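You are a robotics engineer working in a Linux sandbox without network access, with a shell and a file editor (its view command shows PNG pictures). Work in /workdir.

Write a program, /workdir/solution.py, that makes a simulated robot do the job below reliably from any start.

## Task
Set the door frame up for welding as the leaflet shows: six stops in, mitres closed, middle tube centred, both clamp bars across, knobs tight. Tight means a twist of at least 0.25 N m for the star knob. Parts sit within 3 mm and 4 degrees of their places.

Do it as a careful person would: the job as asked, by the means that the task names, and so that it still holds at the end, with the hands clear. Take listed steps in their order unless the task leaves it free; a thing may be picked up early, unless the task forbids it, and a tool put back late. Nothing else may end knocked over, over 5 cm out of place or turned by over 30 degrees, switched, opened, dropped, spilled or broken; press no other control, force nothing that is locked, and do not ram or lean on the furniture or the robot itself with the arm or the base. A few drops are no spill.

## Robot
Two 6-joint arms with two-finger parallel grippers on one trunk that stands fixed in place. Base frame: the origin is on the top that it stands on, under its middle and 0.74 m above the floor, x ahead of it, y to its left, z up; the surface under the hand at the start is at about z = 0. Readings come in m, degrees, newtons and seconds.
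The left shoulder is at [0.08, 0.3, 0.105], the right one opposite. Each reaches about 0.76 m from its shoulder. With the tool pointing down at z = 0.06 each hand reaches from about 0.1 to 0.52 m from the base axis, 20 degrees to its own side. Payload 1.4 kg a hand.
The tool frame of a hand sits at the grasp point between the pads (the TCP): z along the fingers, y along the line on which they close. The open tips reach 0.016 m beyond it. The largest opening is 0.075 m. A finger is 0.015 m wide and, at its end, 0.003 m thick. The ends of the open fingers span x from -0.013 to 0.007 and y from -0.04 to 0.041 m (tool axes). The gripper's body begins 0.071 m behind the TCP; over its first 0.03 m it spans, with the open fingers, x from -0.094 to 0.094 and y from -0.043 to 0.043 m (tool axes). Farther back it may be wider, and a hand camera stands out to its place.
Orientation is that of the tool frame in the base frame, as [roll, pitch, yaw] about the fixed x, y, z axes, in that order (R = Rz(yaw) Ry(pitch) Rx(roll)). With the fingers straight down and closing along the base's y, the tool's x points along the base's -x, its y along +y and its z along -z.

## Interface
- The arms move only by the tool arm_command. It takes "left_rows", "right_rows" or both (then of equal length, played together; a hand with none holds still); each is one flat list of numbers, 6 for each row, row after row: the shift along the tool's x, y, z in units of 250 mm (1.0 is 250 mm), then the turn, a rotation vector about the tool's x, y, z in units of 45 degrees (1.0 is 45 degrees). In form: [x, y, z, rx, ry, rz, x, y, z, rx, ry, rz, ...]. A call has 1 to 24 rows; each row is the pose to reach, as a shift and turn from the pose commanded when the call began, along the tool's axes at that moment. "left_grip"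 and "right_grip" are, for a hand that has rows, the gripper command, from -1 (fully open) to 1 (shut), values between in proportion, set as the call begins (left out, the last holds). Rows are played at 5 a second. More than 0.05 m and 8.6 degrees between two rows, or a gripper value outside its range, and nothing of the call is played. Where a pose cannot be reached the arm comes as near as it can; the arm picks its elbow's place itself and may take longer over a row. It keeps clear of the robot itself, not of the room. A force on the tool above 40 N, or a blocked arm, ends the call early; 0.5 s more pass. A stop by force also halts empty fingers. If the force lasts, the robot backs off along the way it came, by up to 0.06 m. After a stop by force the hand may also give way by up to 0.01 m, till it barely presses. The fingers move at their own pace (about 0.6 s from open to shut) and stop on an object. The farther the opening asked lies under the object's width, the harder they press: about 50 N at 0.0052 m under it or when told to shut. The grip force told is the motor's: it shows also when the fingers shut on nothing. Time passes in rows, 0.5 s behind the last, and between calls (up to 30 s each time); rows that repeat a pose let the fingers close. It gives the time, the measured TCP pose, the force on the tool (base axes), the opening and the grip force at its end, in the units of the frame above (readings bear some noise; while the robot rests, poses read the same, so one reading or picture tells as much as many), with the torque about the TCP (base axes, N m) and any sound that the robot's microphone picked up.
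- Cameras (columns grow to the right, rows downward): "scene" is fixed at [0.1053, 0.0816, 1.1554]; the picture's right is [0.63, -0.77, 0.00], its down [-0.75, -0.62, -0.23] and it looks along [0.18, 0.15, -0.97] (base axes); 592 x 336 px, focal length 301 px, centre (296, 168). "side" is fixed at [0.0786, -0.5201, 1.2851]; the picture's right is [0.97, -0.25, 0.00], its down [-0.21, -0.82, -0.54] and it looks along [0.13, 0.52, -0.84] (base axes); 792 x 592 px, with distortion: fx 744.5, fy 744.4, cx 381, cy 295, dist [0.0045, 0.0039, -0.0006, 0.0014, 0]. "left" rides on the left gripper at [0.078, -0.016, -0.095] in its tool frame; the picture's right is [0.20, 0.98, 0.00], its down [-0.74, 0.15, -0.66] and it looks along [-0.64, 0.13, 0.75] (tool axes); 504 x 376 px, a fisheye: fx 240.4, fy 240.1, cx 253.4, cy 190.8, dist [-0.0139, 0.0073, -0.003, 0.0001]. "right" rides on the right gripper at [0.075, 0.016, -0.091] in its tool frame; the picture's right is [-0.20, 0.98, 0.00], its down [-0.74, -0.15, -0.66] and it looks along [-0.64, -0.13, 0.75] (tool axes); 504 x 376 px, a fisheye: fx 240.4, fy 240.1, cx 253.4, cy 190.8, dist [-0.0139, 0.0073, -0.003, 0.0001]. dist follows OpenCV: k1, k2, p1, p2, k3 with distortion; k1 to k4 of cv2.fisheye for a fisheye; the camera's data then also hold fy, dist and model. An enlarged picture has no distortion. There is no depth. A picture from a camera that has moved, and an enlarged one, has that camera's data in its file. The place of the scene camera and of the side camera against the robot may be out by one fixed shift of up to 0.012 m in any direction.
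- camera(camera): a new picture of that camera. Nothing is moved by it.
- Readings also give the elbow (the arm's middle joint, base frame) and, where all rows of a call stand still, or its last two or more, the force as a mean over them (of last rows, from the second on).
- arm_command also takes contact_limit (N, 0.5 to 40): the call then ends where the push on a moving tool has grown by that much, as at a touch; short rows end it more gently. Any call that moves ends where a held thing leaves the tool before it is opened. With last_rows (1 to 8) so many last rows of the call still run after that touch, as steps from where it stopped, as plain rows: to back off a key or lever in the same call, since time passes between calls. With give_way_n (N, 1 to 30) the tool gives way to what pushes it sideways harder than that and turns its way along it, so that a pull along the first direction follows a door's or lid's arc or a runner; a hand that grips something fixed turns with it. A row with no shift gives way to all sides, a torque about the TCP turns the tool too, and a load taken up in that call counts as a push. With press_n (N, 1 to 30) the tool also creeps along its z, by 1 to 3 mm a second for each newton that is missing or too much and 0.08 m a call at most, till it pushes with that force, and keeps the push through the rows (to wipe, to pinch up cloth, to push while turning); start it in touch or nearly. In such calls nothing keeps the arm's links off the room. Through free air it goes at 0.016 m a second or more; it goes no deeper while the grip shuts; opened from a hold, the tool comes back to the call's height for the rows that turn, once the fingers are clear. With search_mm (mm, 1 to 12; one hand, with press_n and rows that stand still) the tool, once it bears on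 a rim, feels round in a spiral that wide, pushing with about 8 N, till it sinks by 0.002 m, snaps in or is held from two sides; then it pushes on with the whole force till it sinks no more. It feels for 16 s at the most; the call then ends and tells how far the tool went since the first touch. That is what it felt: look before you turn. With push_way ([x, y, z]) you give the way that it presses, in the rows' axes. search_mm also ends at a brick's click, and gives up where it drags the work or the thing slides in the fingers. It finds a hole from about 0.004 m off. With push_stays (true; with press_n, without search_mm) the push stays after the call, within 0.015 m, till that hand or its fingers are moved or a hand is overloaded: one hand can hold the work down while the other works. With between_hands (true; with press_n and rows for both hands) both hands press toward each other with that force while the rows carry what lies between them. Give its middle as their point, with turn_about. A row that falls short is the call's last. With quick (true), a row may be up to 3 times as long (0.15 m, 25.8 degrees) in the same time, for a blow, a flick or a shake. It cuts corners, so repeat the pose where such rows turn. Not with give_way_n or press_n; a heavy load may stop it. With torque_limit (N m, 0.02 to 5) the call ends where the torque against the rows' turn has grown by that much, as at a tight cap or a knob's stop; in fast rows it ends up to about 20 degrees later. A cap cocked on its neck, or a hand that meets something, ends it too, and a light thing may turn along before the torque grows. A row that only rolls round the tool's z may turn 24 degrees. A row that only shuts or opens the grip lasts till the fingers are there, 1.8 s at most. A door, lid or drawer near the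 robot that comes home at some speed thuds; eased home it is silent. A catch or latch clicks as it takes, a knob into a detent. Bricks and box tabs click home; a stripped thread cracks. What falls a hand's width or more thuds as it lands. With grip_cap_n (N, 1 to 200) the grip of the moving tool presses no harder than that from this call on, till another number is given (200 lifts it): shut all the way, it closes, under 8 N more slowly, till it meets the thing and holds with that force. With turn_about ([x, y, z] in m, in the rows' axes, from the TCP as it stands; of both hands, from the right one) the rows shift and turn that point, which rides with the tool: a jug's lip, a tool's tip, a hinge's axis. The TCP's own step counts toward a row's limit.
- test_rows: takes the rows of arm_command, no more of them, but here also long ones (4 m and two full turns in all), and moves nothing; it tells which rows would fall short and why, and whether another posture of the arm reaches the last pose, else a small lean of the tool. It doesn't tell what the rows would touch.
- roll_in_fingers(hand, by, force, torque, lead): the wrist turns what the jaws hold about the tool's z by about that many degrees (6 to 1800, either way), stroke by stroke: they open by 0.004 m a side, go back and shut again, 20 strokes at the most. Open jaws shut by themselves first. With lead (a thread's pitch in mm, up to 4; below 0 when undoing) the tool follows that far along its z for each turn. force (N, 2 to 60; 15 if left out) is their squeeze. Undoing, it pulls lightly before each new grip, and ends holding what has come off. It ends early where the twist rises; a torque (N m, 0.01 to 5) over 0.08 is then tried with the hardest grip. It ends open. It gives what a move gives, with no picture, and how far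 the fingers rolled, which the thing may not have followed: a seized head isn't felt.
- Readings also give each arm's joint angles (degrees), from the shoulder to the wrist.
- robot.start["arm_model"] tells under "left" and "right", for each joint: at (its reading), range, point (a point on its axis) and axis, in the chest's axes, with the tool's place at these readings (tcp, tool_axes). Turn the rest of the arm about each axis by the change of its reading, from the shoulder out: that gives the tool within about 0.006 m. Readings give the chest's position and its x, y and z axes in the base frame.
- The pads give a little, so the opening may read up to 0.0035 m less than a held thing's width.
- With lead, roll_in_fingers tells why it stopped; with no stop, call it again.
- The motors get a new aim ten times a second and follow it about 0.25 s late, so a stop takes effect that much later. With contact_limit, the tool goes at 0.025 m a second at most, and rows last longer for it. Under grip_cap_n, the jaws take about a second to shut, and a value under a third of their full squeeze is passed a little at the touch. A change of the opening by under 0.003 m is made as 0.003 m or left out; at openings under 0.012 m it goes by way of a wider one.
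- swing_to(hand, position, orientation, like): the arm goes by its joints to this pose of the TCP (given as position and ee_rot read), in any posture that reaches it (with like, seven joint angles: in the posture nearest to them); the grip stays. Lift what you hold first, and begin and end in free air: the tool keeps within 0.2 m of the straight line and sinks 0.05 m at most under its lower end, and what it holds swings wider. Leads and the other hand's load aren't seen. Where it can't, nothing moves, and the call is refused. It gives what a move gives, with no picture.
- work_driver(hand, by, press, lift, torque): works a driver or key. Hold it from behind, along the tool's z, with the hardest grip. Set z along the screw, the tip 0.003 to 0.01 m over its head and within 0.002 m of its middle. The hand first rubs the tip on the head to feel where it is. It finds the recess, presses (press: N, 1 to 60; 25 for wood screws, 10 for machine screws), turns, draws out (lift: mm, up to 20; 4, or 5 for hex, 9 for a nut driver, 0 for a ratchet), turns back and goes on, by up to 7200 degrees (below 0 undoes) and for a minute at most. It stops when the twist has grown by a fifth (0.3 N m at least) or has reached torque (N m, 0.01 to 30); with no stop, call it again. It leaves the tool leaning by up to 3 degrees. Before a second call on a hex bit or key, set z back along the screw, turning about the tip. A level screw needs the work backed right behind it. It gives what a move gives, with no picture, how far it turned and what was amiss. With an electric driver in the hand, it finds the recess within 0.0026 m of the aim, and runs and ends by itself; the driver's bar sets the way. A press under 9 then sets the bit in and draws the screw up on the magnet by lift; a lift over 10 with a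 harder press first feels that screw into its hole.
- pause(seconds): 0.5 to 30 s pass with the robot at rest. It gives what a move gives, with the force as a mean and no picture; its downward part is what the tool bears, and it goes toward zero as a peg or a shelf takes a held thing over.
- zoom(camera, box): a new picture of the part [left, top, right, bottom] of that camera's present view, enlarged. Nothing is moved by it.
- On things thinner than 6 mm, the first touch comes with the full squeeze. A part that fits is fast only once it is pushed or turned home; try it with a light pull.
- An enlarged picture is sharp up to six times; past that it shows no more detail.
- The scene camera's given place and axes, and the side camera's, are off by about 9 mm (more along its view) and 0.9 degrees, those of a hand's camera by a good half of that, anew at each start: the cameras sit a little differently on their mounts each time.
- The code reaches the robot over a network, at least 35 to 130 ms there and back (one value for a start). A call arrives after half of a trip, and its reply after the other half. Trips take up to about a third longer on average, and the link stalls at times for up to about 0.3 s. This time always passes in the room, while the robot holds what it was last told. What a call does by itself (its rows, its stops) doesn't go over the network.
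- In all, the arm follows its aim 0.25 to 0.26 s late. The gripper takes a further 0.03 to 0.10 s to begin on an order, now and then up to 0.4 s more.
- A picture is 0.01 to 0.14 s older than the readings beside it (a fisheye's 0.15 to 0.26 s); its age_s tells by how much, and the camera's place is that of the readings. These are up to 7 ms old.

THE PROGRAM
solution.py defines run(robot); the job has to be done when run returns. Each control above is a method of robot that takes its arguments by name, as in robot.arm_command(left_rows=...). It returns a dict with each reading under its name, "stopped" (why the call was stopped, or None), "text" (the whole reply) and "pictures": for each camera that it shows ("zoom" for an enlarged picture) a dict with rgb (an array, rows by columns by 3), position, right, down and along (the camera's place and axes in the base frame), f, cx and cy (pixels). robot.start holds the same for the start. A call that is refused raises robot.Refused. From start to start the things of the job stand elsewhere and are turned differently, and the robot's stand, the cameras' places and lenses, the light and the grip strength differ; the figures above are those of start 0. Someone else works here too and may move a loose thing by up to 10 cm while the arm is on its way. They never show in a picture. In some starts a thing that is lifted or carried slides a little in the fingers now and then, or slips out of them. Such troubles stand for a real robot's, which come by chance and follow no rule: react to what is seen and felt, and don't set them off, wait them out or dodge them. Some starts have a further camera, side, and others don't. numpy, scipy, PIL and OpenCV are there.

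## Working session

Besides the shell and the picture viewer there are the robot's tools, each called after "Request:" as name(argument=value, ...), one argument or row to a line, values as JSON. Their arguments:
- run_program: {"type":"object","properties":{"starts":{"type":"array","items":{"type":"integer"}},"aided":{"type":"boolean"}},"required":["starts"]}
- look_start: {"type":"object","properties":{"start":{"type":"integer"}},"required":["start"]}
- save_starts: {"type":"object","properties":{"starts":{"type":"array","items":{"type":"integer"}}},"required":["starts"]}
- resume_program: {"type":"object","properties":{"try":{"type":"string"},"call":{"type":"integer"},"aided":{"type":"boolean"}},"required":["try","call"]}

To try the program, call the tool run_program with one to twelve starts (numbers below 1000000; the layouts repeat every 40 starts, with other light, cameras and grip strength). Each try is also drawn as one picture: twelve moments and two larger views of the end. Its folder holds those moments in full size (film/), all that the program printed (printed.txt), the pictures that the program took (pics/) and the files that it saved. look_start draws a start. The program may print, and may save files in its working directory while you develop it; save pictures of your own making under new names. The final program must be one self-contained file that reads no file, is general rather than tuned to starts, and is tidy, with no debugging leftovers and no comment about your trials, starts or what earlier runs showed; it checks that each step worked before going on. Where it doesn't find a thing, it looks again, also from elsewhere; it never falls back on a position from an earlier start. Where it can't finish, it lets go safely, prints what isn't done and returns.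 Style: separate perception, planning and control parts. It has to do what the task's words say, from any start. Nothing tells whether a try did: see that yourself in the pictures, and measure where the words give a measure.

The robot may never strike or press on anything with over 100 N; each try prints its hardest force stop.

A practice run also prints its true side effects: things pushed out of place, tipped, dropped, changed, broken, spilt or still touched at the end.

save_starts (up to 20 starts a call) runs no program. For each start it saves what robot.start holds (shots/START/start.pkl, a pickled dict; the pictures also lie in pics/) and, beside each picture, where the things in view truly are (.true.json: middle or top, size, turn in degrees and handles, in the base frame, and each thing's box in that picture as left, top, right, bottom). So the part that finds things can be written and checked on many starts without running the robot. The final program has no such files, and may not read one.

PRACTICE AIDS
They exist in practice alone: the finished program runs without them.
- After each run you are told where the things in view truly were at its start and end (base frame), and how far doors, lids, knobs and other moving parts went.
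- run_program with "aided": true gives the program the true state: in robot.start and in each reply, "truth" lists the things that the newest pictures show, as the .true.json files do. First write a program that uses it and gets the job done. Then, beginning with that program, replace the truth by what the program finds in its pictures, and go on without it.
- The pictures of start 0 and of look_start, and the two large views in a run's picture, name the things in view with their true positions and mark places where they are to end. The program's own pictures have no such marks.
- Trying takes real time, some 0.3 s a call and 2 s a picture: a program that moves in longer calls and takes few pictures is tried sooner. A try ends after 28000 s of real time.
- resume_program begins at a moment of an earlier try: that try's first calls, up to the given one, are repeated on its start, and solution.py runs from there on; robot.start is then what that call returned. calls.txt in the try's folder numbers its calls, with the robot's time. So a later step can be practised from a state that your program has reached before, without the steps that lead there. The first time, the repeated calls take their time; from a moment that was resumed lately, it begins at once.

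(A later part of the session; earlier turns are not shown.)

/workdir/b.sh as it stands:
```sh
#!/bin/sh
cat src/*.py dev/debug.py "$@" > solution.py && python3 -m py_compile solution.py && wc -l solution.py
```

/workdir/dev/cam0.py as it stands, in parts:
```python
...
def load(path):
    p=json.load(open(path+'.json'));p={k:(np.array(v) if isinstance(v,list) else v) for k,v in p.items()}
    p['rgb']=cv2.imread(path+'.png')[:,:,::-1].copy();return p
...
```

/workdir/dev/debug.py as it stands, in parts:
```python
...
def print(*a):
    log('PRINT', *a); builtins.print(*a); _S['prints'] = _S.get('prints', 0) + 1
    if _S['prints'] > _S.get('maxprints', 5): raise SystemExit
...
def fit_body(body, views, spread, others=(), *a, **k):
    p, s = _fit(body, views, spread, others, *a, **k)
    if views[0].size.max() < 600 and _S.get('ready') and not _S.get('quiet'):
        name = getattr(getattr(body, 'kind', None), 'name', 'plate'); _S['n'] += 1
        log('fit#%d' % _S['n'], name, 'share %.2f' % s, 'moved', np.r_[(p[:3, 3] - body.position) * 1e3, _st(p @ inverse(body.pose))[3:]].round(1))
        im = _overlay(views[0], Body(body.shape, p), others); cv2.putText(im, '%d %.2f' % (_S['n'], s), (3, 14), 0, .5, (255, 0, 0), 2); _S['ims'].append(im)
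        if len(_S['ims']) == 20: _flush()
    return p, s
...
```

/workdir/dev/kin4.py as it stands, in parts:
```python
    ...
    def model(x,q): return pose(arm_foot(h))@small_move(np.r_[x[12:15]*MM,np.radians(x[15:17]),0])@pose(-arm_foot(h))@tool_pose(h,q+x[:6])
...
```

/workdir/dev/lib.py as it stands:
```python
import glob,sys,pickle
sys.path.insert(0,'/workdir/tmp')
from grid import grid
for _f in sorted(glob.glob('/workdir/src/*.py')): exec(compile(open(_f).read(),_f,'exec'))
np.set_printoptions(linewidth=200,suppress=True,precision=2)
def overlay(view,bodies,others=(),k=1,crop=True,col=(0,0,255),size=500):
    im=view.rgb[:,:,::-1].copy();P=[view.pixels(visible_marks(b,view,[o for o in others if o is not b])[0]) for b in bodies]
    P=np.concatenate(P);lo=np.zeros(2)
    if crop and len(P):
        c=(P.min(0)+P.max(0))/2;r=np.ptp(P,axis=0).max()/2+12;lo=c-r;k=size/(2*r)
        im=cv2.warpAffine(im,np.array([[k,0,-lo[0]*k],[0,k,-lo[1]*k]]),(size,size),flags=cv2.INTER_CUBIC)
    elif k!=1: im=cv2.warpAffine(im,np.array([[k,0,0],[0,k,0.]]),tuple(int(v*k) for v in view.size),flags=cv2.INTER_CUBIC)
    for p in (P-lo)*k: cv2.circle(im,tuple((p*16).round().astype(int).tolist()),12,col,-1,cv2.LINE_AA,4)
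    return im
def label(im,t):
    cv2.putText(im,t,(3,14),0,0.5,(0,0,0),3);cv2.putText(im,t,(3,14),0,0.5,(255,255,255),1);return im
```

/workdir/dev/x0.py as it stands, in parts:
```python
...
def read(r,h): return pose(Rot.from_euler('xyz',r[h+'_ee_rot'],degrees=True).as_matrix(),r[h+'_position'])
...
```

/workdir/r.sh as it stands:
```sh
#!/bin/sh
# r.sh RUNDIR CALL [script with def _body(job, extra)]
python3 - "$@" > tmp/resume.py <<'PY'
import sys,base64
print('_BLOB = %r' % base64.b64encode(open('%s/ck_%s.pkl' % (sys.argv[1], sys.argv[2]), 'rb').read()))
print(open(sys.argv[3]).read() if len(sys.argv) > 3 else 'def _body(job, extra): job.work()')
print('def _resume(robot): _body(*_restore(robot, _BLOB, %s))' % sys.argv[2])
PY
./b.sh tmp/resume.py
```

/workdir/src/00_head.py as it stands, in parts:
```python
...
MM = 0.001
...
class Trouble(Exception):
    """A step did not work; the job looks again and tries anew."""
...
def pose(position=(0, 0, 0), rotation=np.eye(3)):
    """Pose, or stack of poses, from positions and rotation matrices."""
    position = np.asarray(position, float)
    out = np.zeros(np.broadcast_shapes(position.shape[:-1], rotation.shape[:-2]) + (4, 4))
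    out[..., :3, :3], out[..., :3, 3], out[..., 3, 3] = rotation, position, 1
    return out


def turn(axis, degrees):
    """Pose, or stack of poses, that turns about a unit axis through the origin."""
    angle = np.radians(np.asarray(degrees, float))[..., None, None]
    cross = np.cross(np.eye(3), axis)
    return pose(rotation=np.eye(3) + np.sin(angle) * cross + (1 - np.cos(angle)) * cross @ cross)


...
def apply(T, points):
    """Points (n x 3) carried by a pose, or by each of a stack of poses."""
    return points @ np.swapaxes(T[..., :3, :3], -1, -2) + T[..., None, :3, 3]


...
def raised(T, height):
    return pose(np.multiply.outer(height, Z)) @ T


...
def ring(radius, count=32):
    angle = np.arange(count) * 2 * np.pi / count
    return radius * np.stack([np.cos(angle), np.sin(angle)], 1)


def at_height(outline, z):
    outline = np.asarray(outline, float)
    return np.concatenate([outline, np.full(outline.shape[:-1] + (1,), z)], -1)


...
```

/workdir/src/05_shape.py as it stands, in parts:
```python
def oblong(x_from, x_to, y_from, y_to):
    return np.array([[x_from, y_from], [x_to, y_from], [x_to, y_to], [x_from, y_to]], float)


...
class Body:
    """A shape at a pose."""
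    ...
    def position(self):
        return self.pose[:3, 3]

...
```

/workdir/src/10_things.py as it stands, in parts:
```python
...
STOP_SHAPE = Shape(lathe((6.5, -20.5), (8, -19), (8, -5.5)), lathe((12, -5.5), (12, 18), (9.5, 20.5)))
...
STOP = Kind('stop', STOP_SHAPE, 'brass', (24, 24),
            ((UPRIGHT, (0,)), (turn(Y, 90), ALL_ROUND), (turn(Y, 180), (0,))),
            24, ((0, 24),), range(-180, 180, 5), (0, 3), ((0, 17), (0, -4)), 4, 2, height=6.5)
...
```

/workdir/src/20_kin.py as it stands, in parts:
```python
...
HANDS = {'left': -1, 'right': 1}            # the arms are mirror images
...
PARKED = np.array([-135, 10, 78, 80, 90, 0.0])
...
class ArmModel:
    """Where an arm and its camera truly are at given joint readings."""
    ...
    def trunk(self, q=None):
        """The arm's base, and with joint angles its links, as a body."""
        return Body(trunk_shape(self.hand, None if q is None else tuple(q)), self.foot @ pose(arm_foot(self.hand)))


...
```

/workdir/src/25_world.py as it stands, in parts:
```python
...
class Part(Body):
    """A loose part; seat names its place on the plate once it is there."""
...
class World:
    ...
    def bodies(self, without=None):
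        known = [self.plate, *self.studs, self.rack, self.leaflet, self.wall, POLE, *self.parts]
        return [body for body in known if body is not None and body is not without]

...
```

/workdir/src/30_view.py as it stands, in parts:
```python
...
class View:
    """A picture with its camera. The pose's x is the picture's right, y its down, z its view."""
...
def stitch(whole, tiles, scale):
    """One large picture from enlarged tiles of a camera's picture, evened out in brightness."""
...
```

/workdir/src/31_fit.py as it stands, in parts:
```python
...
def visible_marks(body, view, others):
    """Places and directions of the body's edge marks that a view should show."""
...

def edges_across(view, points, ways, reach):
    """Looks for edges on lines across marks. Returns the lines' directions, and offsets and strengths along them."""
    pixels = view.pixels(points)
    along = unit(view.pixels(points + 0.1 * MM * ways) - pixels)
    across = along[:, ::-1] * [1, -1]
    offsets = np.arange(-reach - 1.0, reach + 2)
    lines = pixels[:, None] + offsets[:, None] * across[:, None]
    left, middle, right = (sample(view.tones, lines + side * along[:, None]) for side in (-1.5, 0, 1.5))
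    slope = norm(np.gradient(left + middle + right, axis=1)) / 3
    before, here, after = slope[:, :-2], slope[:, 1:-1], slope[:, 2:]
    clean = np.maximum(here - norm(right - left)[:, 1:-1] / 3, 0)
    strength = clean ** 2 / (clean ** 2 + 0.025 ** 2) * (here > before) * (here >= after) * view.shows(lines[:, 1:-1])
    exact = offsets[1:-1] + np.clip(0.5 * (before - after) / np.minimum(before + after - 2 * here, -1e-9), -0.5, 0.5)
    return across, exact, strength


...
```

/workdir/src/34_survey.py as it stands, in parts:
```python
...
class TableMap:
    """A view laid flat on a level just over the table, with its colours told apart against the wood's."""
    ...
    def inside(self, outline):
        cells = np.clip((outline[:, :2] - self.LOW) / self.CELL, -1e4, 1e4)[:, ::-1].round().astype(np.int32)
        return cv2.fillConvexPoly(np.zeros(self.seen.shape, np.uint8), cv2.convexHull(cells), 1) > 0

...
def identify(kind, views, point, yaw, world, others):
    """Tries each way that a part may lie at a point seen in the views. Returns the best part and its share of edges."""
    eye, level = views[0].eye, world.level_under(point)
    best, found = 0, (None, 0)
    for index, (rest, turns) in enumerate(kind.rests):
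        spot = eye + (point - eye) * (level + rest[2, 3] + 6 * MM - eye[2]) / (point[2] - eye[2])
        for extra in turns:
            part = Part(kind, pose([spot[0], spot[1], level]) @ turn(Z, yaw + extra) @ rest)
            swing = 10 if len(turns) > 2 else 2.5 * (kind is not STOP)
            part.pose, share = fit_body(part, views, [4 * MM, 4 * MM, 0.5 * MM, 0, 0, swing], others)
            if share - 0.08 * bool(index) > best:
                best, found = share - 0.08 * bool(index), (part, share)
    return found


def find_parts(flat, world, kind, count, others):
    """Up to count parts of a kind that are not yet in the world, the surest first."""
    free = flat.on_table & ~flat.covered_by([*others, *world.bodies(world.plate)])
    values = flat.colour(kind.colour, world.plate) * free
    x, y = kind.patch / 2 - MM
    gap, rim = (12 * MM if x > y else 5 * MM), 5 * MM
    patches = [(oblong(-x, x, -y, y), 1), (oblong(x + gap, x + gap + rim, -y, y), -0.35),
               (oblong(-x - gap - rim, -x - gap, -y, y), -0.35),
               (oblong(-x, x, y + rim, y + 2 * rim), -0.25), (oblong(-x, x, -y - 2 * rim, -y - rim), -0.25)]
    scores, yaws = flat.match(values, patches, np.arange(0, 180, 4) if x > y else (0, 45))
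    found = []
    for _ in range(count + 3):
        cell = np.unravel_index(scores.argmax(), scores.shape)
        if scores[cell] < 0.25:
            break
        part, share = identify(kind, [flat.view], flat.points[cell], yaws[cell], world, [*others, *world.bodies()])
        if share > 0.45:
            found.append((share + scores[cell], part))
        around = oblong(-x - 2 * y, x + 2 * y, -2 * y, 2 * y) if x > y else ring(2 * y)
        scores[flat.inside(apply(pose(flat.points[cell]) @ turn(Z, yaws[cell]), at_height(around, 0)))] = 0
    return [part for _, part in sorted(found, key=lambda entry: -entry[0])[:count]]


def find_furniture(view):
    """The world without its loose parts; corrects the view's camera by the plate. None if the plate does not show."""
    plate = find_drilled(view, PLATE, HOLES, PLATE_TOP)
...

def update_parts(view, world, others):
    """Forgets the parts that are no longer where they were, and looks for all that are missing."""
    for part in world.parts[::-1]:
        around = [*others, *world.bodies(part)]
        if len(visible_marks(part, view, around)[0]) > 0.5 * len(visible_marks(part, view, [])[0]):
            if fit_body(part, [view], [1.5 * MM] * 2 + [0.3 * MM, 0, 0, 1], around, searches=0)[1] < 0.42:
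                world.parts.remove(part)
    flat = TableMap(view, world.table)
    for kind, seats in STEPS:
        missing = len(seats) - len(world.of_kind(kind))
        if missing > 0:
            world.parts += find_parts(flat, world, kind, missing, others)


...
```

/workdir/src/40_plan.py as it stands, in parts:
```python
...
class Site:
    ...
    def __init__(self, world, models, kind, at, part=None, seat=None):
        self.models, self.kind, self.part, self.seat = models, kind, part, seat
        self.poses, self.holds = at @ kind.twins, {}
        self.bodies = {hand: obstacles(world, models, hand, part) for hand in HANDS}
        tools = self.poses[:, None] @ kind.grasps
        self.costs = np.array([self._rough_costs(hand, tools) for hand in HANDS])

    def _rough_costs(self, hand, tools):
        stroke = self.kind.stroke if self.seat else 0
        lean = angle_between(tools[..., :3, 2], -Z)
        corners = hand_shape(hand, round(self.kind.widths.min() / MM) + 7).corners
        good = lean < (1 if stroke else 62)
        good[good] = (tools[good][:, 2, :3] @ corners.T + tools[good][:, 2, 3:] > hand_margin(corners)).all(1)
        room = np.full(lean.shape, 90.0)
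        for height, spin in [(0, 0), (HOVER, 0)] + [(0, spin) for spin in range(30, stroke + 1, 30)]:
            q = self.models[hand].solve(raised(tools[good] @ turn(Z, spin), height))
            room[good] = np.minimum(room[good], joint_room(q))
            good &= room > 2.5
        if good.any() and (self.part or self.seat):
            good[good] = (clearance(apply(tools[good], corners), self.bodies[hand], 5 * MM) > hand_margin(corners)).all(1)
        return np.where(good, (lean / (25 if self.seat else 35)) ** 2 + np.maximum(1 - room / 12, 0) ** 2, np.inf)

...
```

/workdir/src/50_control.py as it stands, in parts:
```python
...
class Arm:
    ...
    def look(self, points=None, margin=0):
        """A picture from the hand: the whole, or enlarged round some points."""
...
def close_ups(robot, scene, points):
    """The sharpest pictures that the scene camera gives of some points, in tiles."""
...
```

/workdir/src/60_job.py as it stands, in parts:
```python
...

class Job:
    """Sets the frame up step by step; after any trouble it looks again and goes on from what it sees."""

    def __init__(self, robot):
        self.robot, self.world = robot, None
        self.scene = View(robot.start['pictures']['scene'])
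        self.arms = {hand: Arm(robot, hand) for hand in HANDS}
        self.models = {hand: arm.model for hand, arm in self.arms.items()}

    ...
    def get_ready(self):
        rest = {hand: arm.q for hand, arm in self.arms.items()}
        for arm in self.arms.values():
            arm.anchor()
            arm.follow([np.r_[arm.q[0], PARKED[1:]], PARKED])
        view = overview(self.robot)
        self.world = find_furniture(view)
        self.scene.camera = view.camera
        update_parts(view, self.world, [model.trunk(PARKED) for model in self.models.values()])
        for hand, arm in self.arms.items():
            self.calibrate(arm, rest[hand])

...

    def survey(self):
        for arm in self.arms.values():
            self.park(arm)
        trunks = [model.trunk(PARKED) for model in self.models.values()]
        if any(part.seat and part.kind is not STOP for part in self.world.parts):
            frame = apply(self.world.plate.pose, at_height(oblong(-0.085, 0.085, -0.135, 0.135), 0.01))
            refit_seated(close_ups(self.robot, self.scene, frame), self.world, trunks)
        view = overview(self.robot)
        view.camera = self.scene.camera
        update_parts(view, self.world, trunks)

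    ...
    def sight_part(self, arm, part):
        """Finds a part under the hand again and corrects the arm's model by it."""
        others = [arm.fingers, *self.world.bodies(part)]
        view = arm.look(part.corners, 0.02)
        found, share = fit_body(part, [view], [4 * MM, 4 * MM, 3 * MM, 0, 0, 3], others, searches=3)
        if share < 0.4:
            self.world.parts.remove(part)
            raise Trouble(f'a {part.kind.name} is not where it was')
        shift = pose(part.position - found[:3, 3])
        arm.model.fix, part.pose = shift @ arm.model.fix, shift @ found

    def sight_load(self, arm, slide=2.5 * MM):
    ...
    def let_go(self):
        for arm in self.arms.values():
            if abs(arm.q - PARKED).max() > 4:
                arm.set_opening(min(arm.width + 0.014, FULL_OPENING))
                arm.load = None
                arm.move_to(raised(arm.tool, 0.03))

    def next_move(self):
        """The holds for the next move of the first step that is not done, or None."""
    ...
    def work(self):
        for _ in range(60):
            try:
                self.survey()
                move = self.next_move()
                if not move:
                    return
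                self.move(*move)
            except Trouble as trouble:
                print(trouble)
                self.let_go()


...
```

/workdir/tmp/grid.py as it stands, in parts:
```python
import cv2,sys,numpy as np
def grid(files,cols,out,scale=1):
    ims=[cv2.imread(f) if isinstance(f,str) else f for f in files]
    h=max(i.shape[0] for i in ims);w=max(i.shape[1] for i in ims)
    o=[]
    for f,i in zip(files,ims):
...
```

```bash
cd /workdir && cut -c1-260 runs/018_start2/log.txt | grep -v "move_to\|set_opening" | head -120; ls runs/018_start2
```

```text
   69   38   calibrate left 10 0.60 [ 0.05  0.22 -0.34 -1.4   2.26  0.97] [-21.85  -5.62  -1.52]
  118   62   calibrate right 10 0.43 [ 0.67  0.08 -0.01 -0.94  0.45  2.54] [-12.49  -6.64  -0.33]
  118   62  get_ready -> [ 0.34 -0.    0.02] stop[176, 61, 20] stop[143, 3, 20] stop[198, -292, 20] stop[211, -358, 20] stop[286, -425, 20] stop[71, -124, 12] longt[366, 299, 10] longt[436, 332, 10] short[196, 500, 10] short[246, 225, 10] middl[164, 329, 10] c
  126   74  survey -> n=15 new: stop[176,61,20] stop[143,3,20] stop[198,-292,20] stop[211,-358,20] stop[286,-425,20] stop[71,-124,12] longt[366,299,10] longt[436,332,10] short[196,500,10] short[246,225,10] middl[164,329,10] clamp[578,-291,6] clamp[448,-248,6] 
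  126   74  move left stop None at [176.  61.  20.] lean 0 gap 16 q [ 52.   9. 116.  57.  88.  51.] ==> left stop B1 at [264.  72.  30.] lean 0 gap 16 q [ 39.  19. 101.  62.  88.  39.]
  137   78   fit#1 stop share 0.65 moved [-1.2  0.2  1.8  0.   0.   0.4]
  139   79   settle -> True err [-1.2  0.1 -0.   0.2  0.2 -0.4] F [-0.6, -0.4, 1.9]
  140   80   settle -> True err [-0.9  1.6 -0.5  0.2  0.2 -0.1] F [-0.2, 0.2, 1.2]
  146   84   fit#2 stop share 0.56 moved [-0.5 -0.3 -0.3 -0.5  0.5  0. ]
  146   85   fit#3 plate share 0.77 moved [-0.8 -0.5 -0.5  0.4  0.1  0.1]
  146   85   sink 
  159   94    settle -> True err [-0.1 -0.1  0.2  0.2  0.   0.4] F [2.5, -1.2, -0.9]
  161   95   sink -> True
  164   98    fit#4 plate share 0.79 moved [-0.2  1.2 -0.7  0.2  0.1  0. ]
  164   99    fit#5 stop share 0.62 moved [ 0.  -0.7  1.1 -0.5 -0.   0. ]
  164   99   inspect -> stop [ 0.  -0.7  1.1 -0.5 -0.   0. ]
  172  111  survey -> n=15 new:  seated: 
  172  111  move left stop None at [143.   3.  20.] lean 0 gap 16 q [  78.    9.  116.   57.   88. -103.] ==> left stop A3 at [363. 123.  30.] lean 0 gap 16 q [22. 28. 88. 66. 88. 52.]
  187  116   fit#6 stop share 0.66 moved [-0.1 -0.2  3.   0.   0.  -0.7]
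  189  117   settle -> True err [-0.5  0.7 -0.2 -0.   0.1  0.3] F [-0.3, 0.3, 1.9]
  190  118   settle -> True err [-0.3  0.7 -0.1  0.3  0.1 -0.1] F [-0.3, 0.5, 1.3]
  202  123   fit#7 stop share 0.58 moved [ 0.7  0.3 -0.1  0.4  0.1  0. ]
  202  124   fit#8 plate share 0.80 moved [-2.6  0.5 -1.7  0.5  0.5 -0.2]
  202  124   sink 
  210  129    settle -> True err [-0.1  0.4 -0.2  0.2 -0.1 -0.3] F [0.2, -1.2, -2.4]
  212  130   sink -> True
  216  133    fit#9 plate share 0.84 moved [ 0.5  1.3 -1.2  0.4 -0.1 -0. ]
  216  134    fit#10 stop share 0.64 moved [ 0.8 -0.8  0.4 -0.6 -0.3  0. ]
  216  134   inspect -> stop [ 0.3 -1.1  0.4 -0.7  0.   0. ]
  224  146  survey -> n=15 new:  seated: 
  224  146  move right stop None at [ 198. -292.   20.] lean 0 gap 16 q [ -3. -15. 138.  58.  90.  25.] ==> right stop E1 at [265. -78.  30.] lean 0 gap 16 q [ 41.  19. 101.  61.  90.  38.]
  233  150   fit#11 stop share 0.68 moved [-2.7 -0.8  1.   0.   0.   0.9]
  235  151   settle -> True err [-0.3  0.5 -0.4  0.1 -0.1  0.2] F [2.5, -0.7, 0.4]
  237  152   settle -> True err [-0.9  0.2 -0.8  0.   0.2  0.2] F [-0.4, -0.8, 2.1]
  244  156   fit#12 stop share 0.66 moved [-0.3  0.1  0.2  0.3  0.6 -0. ]
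  244  157   fit#13 plate share 0.78 moved [-0.3  0.  -0.2 -0.3  0.1 -0.1]
  244  157   sink 
  252  163    settle -> True err [ 0.2 -0.1 -0.9 -0.2 -0.  -0.1] F [-0.5, -1.3, -2.2]
  255  164   sink -> True
  258  167    fit#14 plate share 0.78 moved [-0.3 -0.8 -0.8 -0.3  0.1 -0.3]
  258  168    fit#15 stop share 0.66 moved [ 0.1  0.5  1.3  0.5 -0.1  0. ]
  258  168   inspect -> stop [ 0.1  0.5  1.3  0.5 -0.1  0. ]
  266  180  survey -> n=15 new:  seated: 
  266  180  move right stop None at [ 211. -358.   20.] lean 0 gap 16 q [ -7. -14. 137.  57.  90. -54.] ==> right stop F2 at [ 316. -127.   30.] lean 0 gap 16 q [29. 21. 97. 62. 90. 27.]
  276  184   fit#16 stop share 0.60 moved [-2.6 -1.5  1.9  0.   0.   0.8]
  278  185   settle -> True err [-0.5  0.5 -0.5  0.1 -0.2  0.3] F [0.1, 1.6, 1.3]
  279  186   settle -> True err [-0.8  0.1 -0.4  0.2 -0.1  0.2] F [-0.3, 0.5, 1.8]
  286  190   fit#17 stop share 0.67 moved [ 0.8  0.1 -0.7 -0.1  0.8 -0. ]
  286  191   fit#18 plate share 0.76 moved [-1.1 -0.  -0.9 -0.3  0.2  0.2]
  286  191   sink 
  292  194    settle -> True err [ 0.4 -0.2 -0.5 -0.  -0.1 -0.1] F [2.9, 1.0, -0.3]
  294  195   sink -> True
  297  198    fit#19 plate share 0.79 moved [ 0.  -0.3 -0.6 -0.2  0.1 -0.1]
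  297  199    fit#20 stop share 0.65 moved [ 0.4  0.5  1.1  0.4 -0.1  0. ]
  297  199   inspect -> stop [ 0.4  0.5  1.1  0.4 -0.1  0. ]
  305  211  survey -> n=15 new:  seated: 
  305  211  move right stop None at [ 286. -425.   20.] lean 0 gap 16 q [-19.   6. 119.  56.  90. -66.] ==> right stop E4 at [415. -76.  30.] lean 0 gap 16 q [26. 35. 76. 69. 90. 98.]
  315  215   fit#21 stop share 0.61 moved [-2.7 -2.   1.4  0.   0.   1.1]
  318  217   settle -> True err [ 1.9  0.2  1.4 -0.1 -0.4  0.3] F [-1.8, 1.2, 0.1]
  320  218   settle -> True err [-0.4  0.4 -0.2  0.   0.1  0.3] F [0.4, 1.2, 1.0]
  329  223   fit#22 stop share 0.66 moved [ 0.3 -0.6 -0.4  0.8  0.1 -0. ]
  329  224   fit#23 plate share 0.86 moved [-0.6 -0.8 -0.7 -0.2  0.1  0.2]
  329  224   sink 
  338  230    settle -> True err [-0.4  0.3  0.2  0.1 -0.3 -0.3] F [-1.4, -0.8, -3.1]
  340  231   sink -> True
  344  234    fit#24 plate share 0.89 moved [ 0.7  0.3 -0.5 -0.  -0.1 -0.4]
  344  235    fit#25 stop share 0.62 moved [ 0.1  0.5  1.2  0.1 -0.2  0. ]
  344  235   inspect -> stop [-0.4  0.3  1.2  0.2  0.   0. ]
  352  247  survey -> n=15 new:  seated: 
  352  247  move right stop None at [  71. -124.   12.] lean 45 gap 16 q [ 49. -19. 149.  53.  45. -95.] ==> right stop None at [ 120. -120.   20.] lean 45 gap 16 q [ 18.  -7. 154.  45.  46.  72.]
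  367  252   fit#26 stop share 0.13 moved [ 1.9  7.5  2.8  0.   0.  -3.1]
  367  252  PRINT a stop is not where it was
  381  267  survey -> n=15 new:  seated: 
  381  267  move right stop None at [  71. -124.   12.] lean 45 gap 16 q [ 49. -19. 149.  53.  45. -95.] ==> right stop None at [ 120. -120.   20.] lean 45 gap 16 q [ 18.  -7. 154.  45.  46.  72.]
  396  272   fit#27 stop share 0.15 moved [0.3 6.1 2.5 0.  0.  0.6]
  396  272  PRINT a stop is not where it was
  410  287  survey -> n=15 new:  seated: 
  410  287  move right stop None at [  71. -124.   12.] lean 45 gap 16 q [ 49. -19. 149.  53.  45. -96.] ==> right stop None at [ 120. -120.   20.] lean 45 gap 16 q [ 18.  -7. 154.  45.  46.  72.]
  425  292   fit#28 stop share 0.14 moved [ 1.5  4.7  3.4  0.   0.  -0.2]
  425  292  PRINT a stop is not where it was
  439  307  survey -> n=15 new:  seated: 
  439  307  move right stop None at [  71. -124.   12.] lean 45 gap 16 q [ 49. -19. 149.  53.  45. -95.] ==> right stop None at [ 120. -120.   20.] lean 45 gap 16 q [ 18.  -7. 154.  45.  46.  72.]
  454  312   fit#29 stop share 0.15 moved [ 1.7  4.5  3.6  0.   0.  -1. ]
  454  312  PRINT a stop is not where it was
  468  327  survey -> n=15 new:  seated: 
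  468  327  move right stop None at [  71. -124.   12.] lean 45 gap 16 q [ 49. -19. 149.  53.  45. -96.] ==> right stop None at [ 120. -120.   20.] lean 45 gap 16 q [ 18.  -7. 154.  45.  46.  72.]
  484  332   fit#30 stop share 0.15 moved [ 1.7  8.1  3.1  0.   0.  -2.2]
  484  332  PRINT a stop is not where it was
  498  347  survey -> n=15 new:  seated: 
  498  347  move right stop None at [  71. -124.   12.] lean 45 gap 16 q [ 49. -19. 149.  53.  45. -95.] ==> right stop None at [ 120. -120.   20.] lean 45 gap 16 q [ 18.  -7. 154.  45.  46.  72.]
  513  352   fit#31 stop share 0.12 moved [-0.1  4.4  3.4  0.   0.   1.4]
  513  352  PRINT a stop is not where it was
  513  352  exit
  513  352  END real 175 cpu 43
calls.txt
ck_111.pkl
ck_146.pkl
ck_180.pkl
ck_211.pkl
ck_247.pkl
ck_267.pkl
ck_287.pkl
ck_307.pkl
ck_327.pkl
ck_347.pkl
ck_74.pkl
film
film.png
log.txt
moves.pkl
pics
printed.txt
sheet00.jpg
sheet01.jpg
solution.py
```

```bash
cd /workdir && ls runs/018_start2/pics | head -30; ls runs/018_start2/pics | wc -l; cat runs/018_start2/pics/$(ls runs/018_start2/pics | grep json | sed -n 8p); tail -n +32 tmp/plan_all.txt
```

```text
000_left.json
000_left.png
000_right.json
000_right.png
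000_scene.json
000_scene.png
000_side.json
000_side.png
009_scene.json
009_scene.png
010_zoom.json
010_zoom.png
011_zoom.json
011_zoom.png
012_zoom.json
012_zoom.png
013_zoom.json
013_zoom.png
014_zoom.json
014_zoom.png
015_zoom.json
015_zoom.png
016_zoom.json
016_zoom.png
017_zoom.json
017_zoom.png
018_zoom.json
018_zoom.png
024_zoom.json
024_zoom.png
350
{"position": [-0.0835, 0.3574, 1.4598], "right": [-0.7878, -0.6159, 0.0], "down": [-0.5929, 0.7585, -0.2705], "along": [0.1666, -0.2131, -0.9627], "f": 1172.9, "cx": 888.0, "cy": -168.0, "age_s": 0.047}31 y0.25 15 t6/0.9 sL0/0 sL0/0 sL0/0 sL5/5 sL5/5 sL15/15 lL0/0 lL30/30* lL0/0 hL0/0 hL10/10 mL10/10* mL0/0 cL0/0 FAIL clamp bar [([0.594, 0.017, 0.006], -61)] kL0/0 kR0/0* kL0/0
32 y0.25 15 t5/0.7 sL0/0 sL0/0 sL0/0 sL0/0 sL0/0 sL0/0 lL0/0 FAIL long tube [([0.479, 0.582, 0.01], -63)] hL0/0 hL10/10 mL0/0 cL10/10 cL30/30 kR0/0* kL0/0 kR50/50* kL0/0
33 y0.25 15 t5/0.7 sL0/0 sL0/0 sL0/0 sL5/5 sL0/0 sL10/10 lL0/0 lL10/10 hL0/0 hL10/10 mL0/0 cL0/0 cL20/20 kR0/0* kL0/0 kR10/10* kL0/0
34 y-0.10 15 t6/1.1 sR0/0 sR0/0 sR0/0 sL0/0 sR10/10! sR0/0*! sR35/55 lL10/10 lL10/10 hL10/10 hR20/20! mL10/10 cR0/0 cR0/0 kR0/0 kR20/20* kR0/0
35 y-0.15 15 t6/1.6 sR0/0 sR0/0 sR0/0 sR0/0 sR0/0 NOPATH sR45/45* sR0/0 lL20/20 lL30/30 hR0/0 hR10/10 mL20/20 cR0/0 cR10/10 kR0/0 kR30/30* kR0/0
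36 y-0.25 15 t5/1.1 sR0/0 sR0/0 sR0/0 sR0/0 sR0/0 sR0/0 lR10/10 lL0/0* lR0/0 hR10/10 hR0/0* hR0/0 mR10/10 cR0/0 cR10/10 kR0/0 kR50/50* kR0/0
37 y0.25 15 t6/1.0 sL0/0 sL0/0 sL0/0 sL0/0 sL5/5 sR40/40 lL10/10 lL10/10 hL10/10 hL0/0* NOPATH hL0/0 mL0/0 cL0/0 cR0/0* cL0/0 kL0/0 kL20/20* kL0/0
38 y0.15 15 t8/1.3 sL0/0 sL0/0 sR0/0 sL0/0 sR15/15 sL15/15 lL0/0 FAIL long tube [([0.601, 0.489, 0.01], -113)] hL0/0 hL0/0* hL10/10 mL0/0 cR20/20 cR0/0* cL0/0 kR0/0* kL0/0 kL10/10* kL0/0
39 y0.15 15 t6/1.2 sL0/0 sL0/0 sL0/0 sL0/0 sL0/0 sR15/15 lL0/0 lL0/0 hL0/0 hL0/0 mL0/0 cR20/20 cR0/0* cL0/0 kR0/0* kL0/0 kR0/0* kL0/0
```

View /workdir/runs/018_start2/sheet01.jpg

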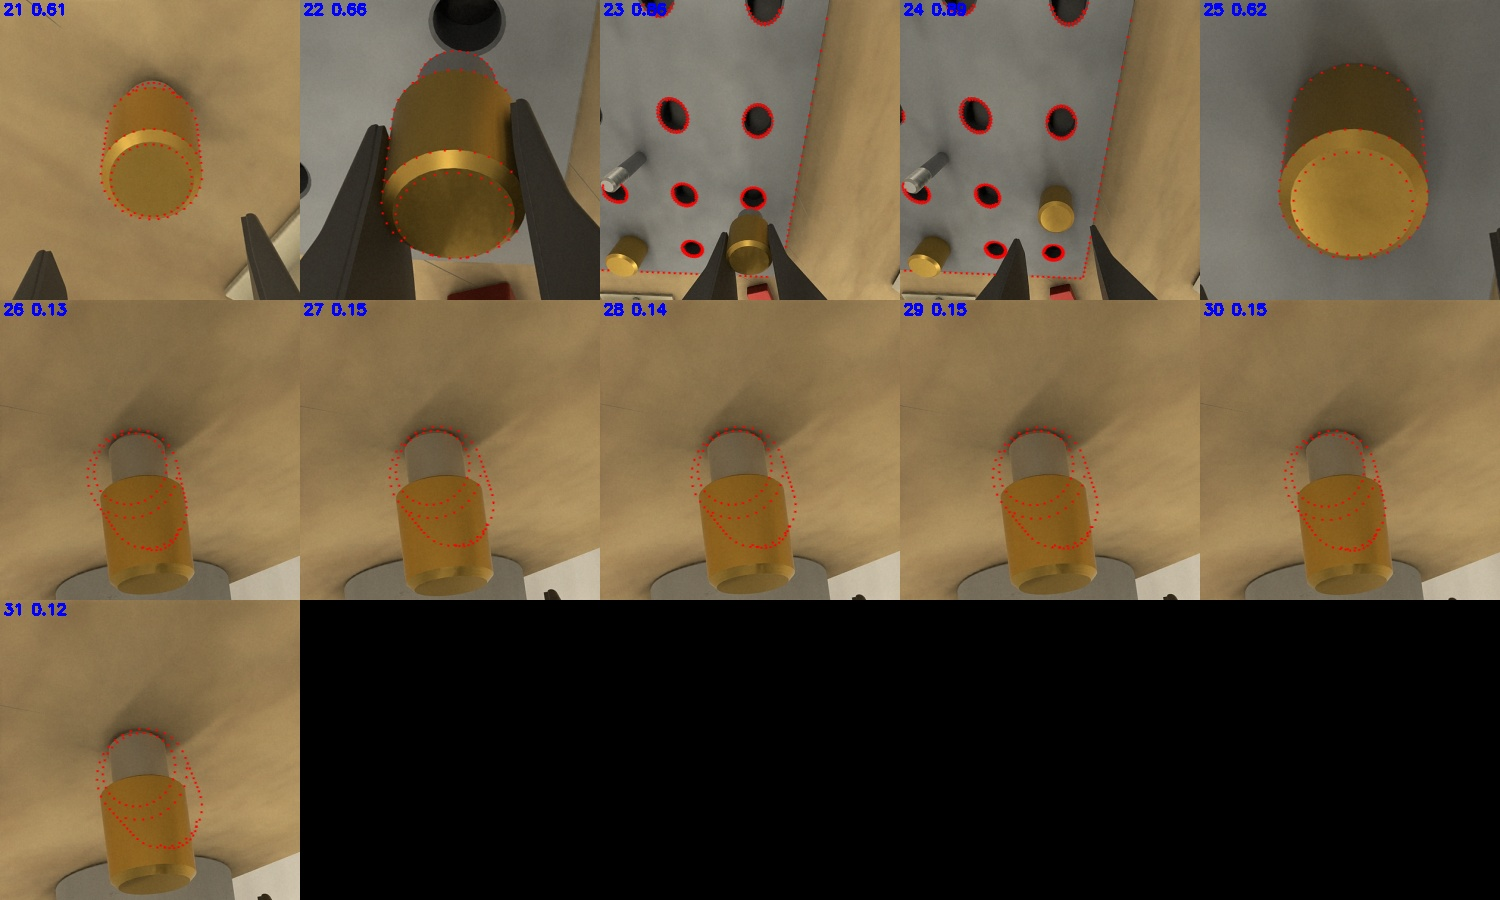

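```bash
cd /workdir && python3 - <<'EOF'
def sub(f,a,b,cnt=1):
    s=open(f).read(); assert a in s,(f,a); open(f,'w').write(s.replace(a,b,cnt))
# close-up identification
sub('src/34_survey.py','''def find_parts(flat, world, kind, count, others):
    """Up to count parts of a kind that are not yet in the world, the surest first."""
''','''def find_parts(flat, world, kind, count, others, enlarge):
    """Up to count parts of a kind that are not yet in the world, the surest first.

    The function enlarge gives sharper views of some points.
    """
''')
sub('src/34_survey.py','''        part, share = identify(kind, [flat.view], flat.points[cell], yaws[cell], world, [*others, *world.bodies()])
        if share > 0.45:
            found.append((share + scores[cell], part))
        around = oblong(-x - 2 * y, x + 2 * y, -2 * y, 2 * y) if x > y else ring(2 * y)
        scores[flat.inside(apply(pose(flat.points[cell]) @ turn(Z, yaws[cell]), at_height(around, 0)))] = 0
''','''        around = oblong(-x - 2 * y, x + 2 * y, -2 * y, 2 * y) if x > y else ring(2 * y)
        around = apply(pose(flat.points[cell]) @ turn(Z, yaws[cell]), at_height(around, 0))
        part, share = identify(kind, enlarge(around), flat.points[cell], yaws[cell], world, [*others, *world.bodies()])
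        if share > 0.4:
            found.append((share + scores[cell], part))
        scores[flat.inside(around)] = 0
''')
sub('src/34_survey.py','''def update_parts(view, world, others):''','''def update_parts(view, world, others, enlarge):''')
sub('src/34_survey.py','''find_parts(flat, world, kind, missing, others)''','''find_parts(flat, world, kind, missing, others, enlarge)''')
sub('src/34_survey.py','''fit_body(part, [view], [1.5 * MM] * 2 + [0.3 * MM, 0, 0, 1], around, searches=0)[1] < 0.42''','''fit_body(part, [view], [1.5 * MM] * 2 + [0.3 * MM, 0, 0, 1], around)[1] < 0.42''')
# knob strokes about the knob's axis, with a lean
sub('src/40_plan.py','''        tools = self.poses[:, None] @ kind.grasps
        self.costs = np.array([self._rough_costs(hand, tools) for hand in HANDS])

    def _rough_costs(self, hand, tools):
        stroke = self.kind.stroke if self.seat else 0
''','''        self.costs = np.array([self._rough_costs(hand) for hand in HANDS])

    def _tools(self, spin):
        return self.poses[:, None] @ turn(Z, -spin) @ self.kind.grasps

    def _rough_costs(self, hand):
        stroke, tools = self.kind.stroke if self.seat else 0, self._tools(0)
''')
sub('src/40_plan.py','good = lean < (1 if stroke else 62)','good = lean < (21 if stroke else 62)')
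sub('src/40_plan.py','''raised(tools[good] @ turn(Z, spin), height)''','''raised(self._tools(spin)[good], height)''')
sub('src/60_job.py','''        update_parts(view, self.world, [model.trunk(PARKED) for model in self.models.values()])
        for hand''','''        for hand''')
sub('src/60_job.py','''        self.scene.camera = view.camera
''','''        self.scene.camera = view.camera
        update_parts(view, self.world, [model.trunk(PARKED) for model in self.models.values()], self.enlarge)
''')
sub('src/60_job.py','''    def survey(self):''','''    def enlarge(self, points):
        return close_ups(self.robot, self.scene, points)

    def survey(self):''')
sub('src/60_job.py','close_ups(self.robot, self.scene, frame)','self.enlarge(frame)')
sub('src/60_job.py','update_parts(view, self.world, trunks)','update_parts(view, self.world, trunks, self.enlarge)')
EOF
cat > dev/rl.py <<'EOF'
exec(open('/workdir/dev/lib.py').read())
import json,time,os
def pic(run,f):
    d=json.load(open(f'/workdir/runs/{run}/pics/{f}.json'));d['rgb']=cv2.imread(f'/workdir/runs/{run}/pics/{f}.png')[:,:,::-1].copy();return d
def names(run): return sorted((os.path.basename(f)[:-5] for f in glob.glob(f'/workdir/runs/{run}/pics/*.json') if 'true' not in f),key=lambda n:int(n.split('_')[0]))
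def first_overview(run):
    N=names(run);i=[k for k,n in enumerate(N) if n.endswith('scene') and not n.startswith('000')][0]
    return View(stitch(pic(run,N[i]),[pic(run,n) for n in N[i+1:i+10]],3))
EOF
cat > /tmp/t.py <<'EOF'
exec(open('/workdir/dev/rl.py').read())
v=first_overview('018_start2');w=find_furniture(v)
ims=[]
for rest,turns in STOP.rests:
    best=max((fit_body(Part(STOP,pose([.076,-.12,0])@turn(Z,t)@rest),[v],[4*MM,4*MM,.5*MM,0,0,10*(len(turns)>2)]) for t in turns),key=lambda r:r[1])
    ims.append(label(overlay(v,[Body(STOP_SHAPE,best[0])],size=300),'%.2f'%best[1]))
cv2.imwrite('/workdir/tmp/a.png',np.hstack(ims))
EOF
python3 /tmp/t.py
```

```text
(no output)
```

View /workdir/tmp/a.png

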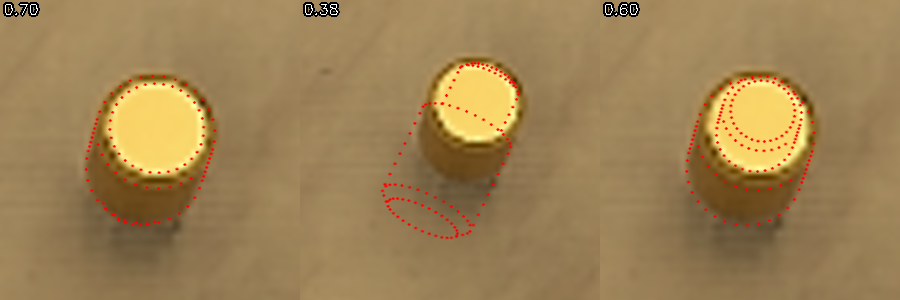

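```bash
cd /workdir && cat > /tmp/t.py <<'EOF'
exec(open('/workdir/dev/rl.py').read())
v=first_overview('018_start2');w=find_furniture(v)
arms=[ArmModel(h,None).trunk(PARKED) for h in HANDS]
_f=fit_body
def fit_body(b,*a,**k):
    r=_f(b,*a,**k)
    if b.position[0]<.1: print((b.position*1e3).round(),(r[0][:3,3]*1e3).round(),'%.2f'%r[1], len(visible_marks(Body(b.shape,r[0]),v,a[2])[0]))
    return r
flat=TableMap(v,w.table)
ps=find_parts(flat,w,STOP,6,arms,lambda p:[v])
print([p.position for p in ps])
EOF
python3 /tmp/t.py
```

```text
[  81. -120.   20.] [  78. -121.   20.] 0.79 37
[  82. -123.   12.] [  70. -130.   12.] 0.61 25
[  82. -123.   12.] [  72. -129.   12.] 0.54 38
[  82. -123.   12.] [  81. -126.   12.] 0.20 60
[  82. -123.   12.] [  80. -125.   12.] 0.30 42
[  82. -123.   12.] [  76. -118.   12.] 0.50 41
[  82. -123.   12.] [  74. -120.   12.] 0.72 32
[  82. -123.   12.] [  83. -123.   12.] 0.27 63
[  82. -123.   12.] [  84. -123.   12.] 0.27 63
[  82. -123.   12.] [  79. -129.   12.] 0.28 73
[  82. -123.   12.] [  80. -131.   12.] 0.33 52
[  82. -123.   12.] [  78. -121.   12.] 0.28 52
[  82. -123.   12.] [  71. -124.   12.] 0.93 20
[  81. -120.   20.] [  80. -123.   21.] 0.66 61
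[array([0.18, 0.06, 0.02]), array([0.14, 0.  , 0.02]), array([ 0.2 , -0.29,  0.02]), array([ 0.21, -0.36,  0.02]), array([ 0.29, -0.43,  0.02]), array([ 0.07, -0.12,  0.01])]
```

```bash
cd /workdir && python3 - <<'EOF'
def sub(f,a,b,cnt=1):
    s=open(f).read(); assert a in s,(f,a); open(f,'w').write(s.replace(a,b,cnt))
sub('src/31_fit.py','''def edges_across(''','''def unhidden(body, views, others):
    """The share of a body's edges in the views that other bodies leave free."""
    free, whole = (sum(len(visible_marks(body, view, some)[0]) for view in views) for some in (others, ()))
    return free / max(whole, 1)


def edges_across(''')
sub('src/34_survey.py','''            if share - 0.08 * bool(index) > best:
                best, found = share - 0.08 * bool(index), (part, share)
''','''            score = (share - 0.25) * unhidden(part, views, others) - 0.05 * bool(index)
            if score > best:
                best, found = score, (part, share)
''')
sub('src/34_survey.py','''        if len(visible_marks(part, view, around)[0]) > 0.5 * len(visible_marks(part, view, [])[0]):
''','''        if unhidden(part, [view], around) > 0.5:
''')
sub('src/60_job.py','''        if share < 0.4:
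            self.world.parts.remove(part)
            raise Trouble(f'a {part.kind.name} is not where it was')
        shift''','''        if share < 0.4:
            self.world.parts.remove(part)
            self.world.parts += find_parts(TableMap(arm.look(), self.world.table), self.world, part.kind, 1, [arm.fingers],
                                           lambda points: [arm.look(points, 0.02)])
            raise Surprise(f'a {part.kind.name} does not lie as thought')
        shift''')
sub('src/60_job.py','''class Job:''','''class Surprise(Trouble):
    """A look from close by has changed the world; the job plans anew."""


class Job:''')
sub('src/60_job.py','''        for _ in range(60):
            try:
                self.survey()
                move = self.next_move()
                if not move:
                    return
                self.move(*move)
            except Trouble as trouble:
                print(trouble)
                self.let_go()
''','''        up_to_date = True
        for _ in range(60):
            try:
                if not up_to_date:
                    self.survey()
                up_to_date = False
                move = self.next_move()
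                if not move:
                    return
                self.move(*move)
            except Surprise as trouble:
                print(trouble)
                up_to_date = True
            except Trouble as trouble:
                print(trouble)
                self.let_go()
''')
EOF
python3 /tmp/t.py | tail -1; ./r.sh runs/018_start2 247
```

```text
[array([0.18, 0.06, 0.02]), array([0.14, 0.  , 0.02]), array([ 0.2 , -0.29,  0.02]), array([ 0.21, -0.36,  0.02]), array([ 0.29, -0.43,  0.02]), array([ 0.08, -0.12,  0.02])]
1844 solution.py
```

Request:
resume_program(
  try="018_start2",
  call=247,
)

```text
start 2: the program ran to its end; ended at 1816 s after 1157 calls; force stops 0; side effects: star knob is still touched; picture: runs/019_start2/film.png
truly, at the start (base frame, m): round stop middle [0.218, -0.355, 0.021], turned 75.0 degrees; round stop middle [0.206, -0.288, 0.021], turned -35.0 degrees; round stop middle [0.088, -0.116, 0.021], turned -110.0 degrees; round stop middle [0.188, 0.065, 0.021], turned -74.0 degrees; round stop middle [0.154, 0.007, 0.021], turned 120.0 degrees; round stop middle [0.293, -0.423, 0.021], turned -80.0 degrees; long frame tube middle [0.45, 0.332, 0.01], turned 102.0 degrees; long frame tube middle [0.379, 0.3, 0.01], turned -89.0 degrees; short frame tube middle [0.258, 0.228, 0.01], turned -150.0 degrees; short frame tube middle [0.211, 0.502, 0.01], turned 26.0 degrees; middle tube middle [0.178, 0.333, 0.01], turned -48.0 degrees; clamp bar middle [0.586, -0.292, 0.006], turned 44.0 degrees; clamp bar middle [0.456, -0.247, 0.006], turned 21.0 degrees; star knob middle [0.489, -0.456, 0.015], turned -61.0 degrees; star knob middle [0.464, -0.347, 0.015], turned 171.0 degrees; door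 frame leaflet middle [0.67, 0.034, 0.133], turned -87.0 degrees
truly, at the end (base frame, m): round stop middle [0.325, -0.125, 0.03], turned 33.0 degrees; round stop middle [0.275, -0.075, 0.03], turned -5.0 degrees; round stop middle [0.425, 0.075, 0.03], turned -51.0 degrees; round stop middle [0.275, 0.075, 0.03], turned -74.0 degrees; round stop middle [0.375, 0.125, 0.03], turned -29.0 degrees; round stop middle [0.425, -0.075, 0.03], turned 160.0 degrees; long frame tube middle [0.297, 0.0, 0.034], turned -90.0 degrees; long frame tube middle [0.403, -0.001, 0.034], turned 90.0 degrees; short frame tube middle [0.349, 0.103, 0.034], turned 180.0 degrees; short frame tube middle [0.349, -0.103, 0.034], turned 0.0 degrees; middle tube middle [0.351, 0.0, 0.034], turned 0.0 degrees; clamp bar middle [0.35, 0.05, 0.05], turned 90.0 degrees; clamp bar middle [0.349, -0.05, 0.05], turned -90.0 degrees; star knob middle [0.489, -0.456, 0.015], turned -61.0 degrees; star knob middle [0.35, -0.05, 0.078], turned -60.0 degrees; door frame leaflet middle [0.67, 0.034, 0.133], turned -87.0 degrees
a stop does not lie as thought
no plan stop
```

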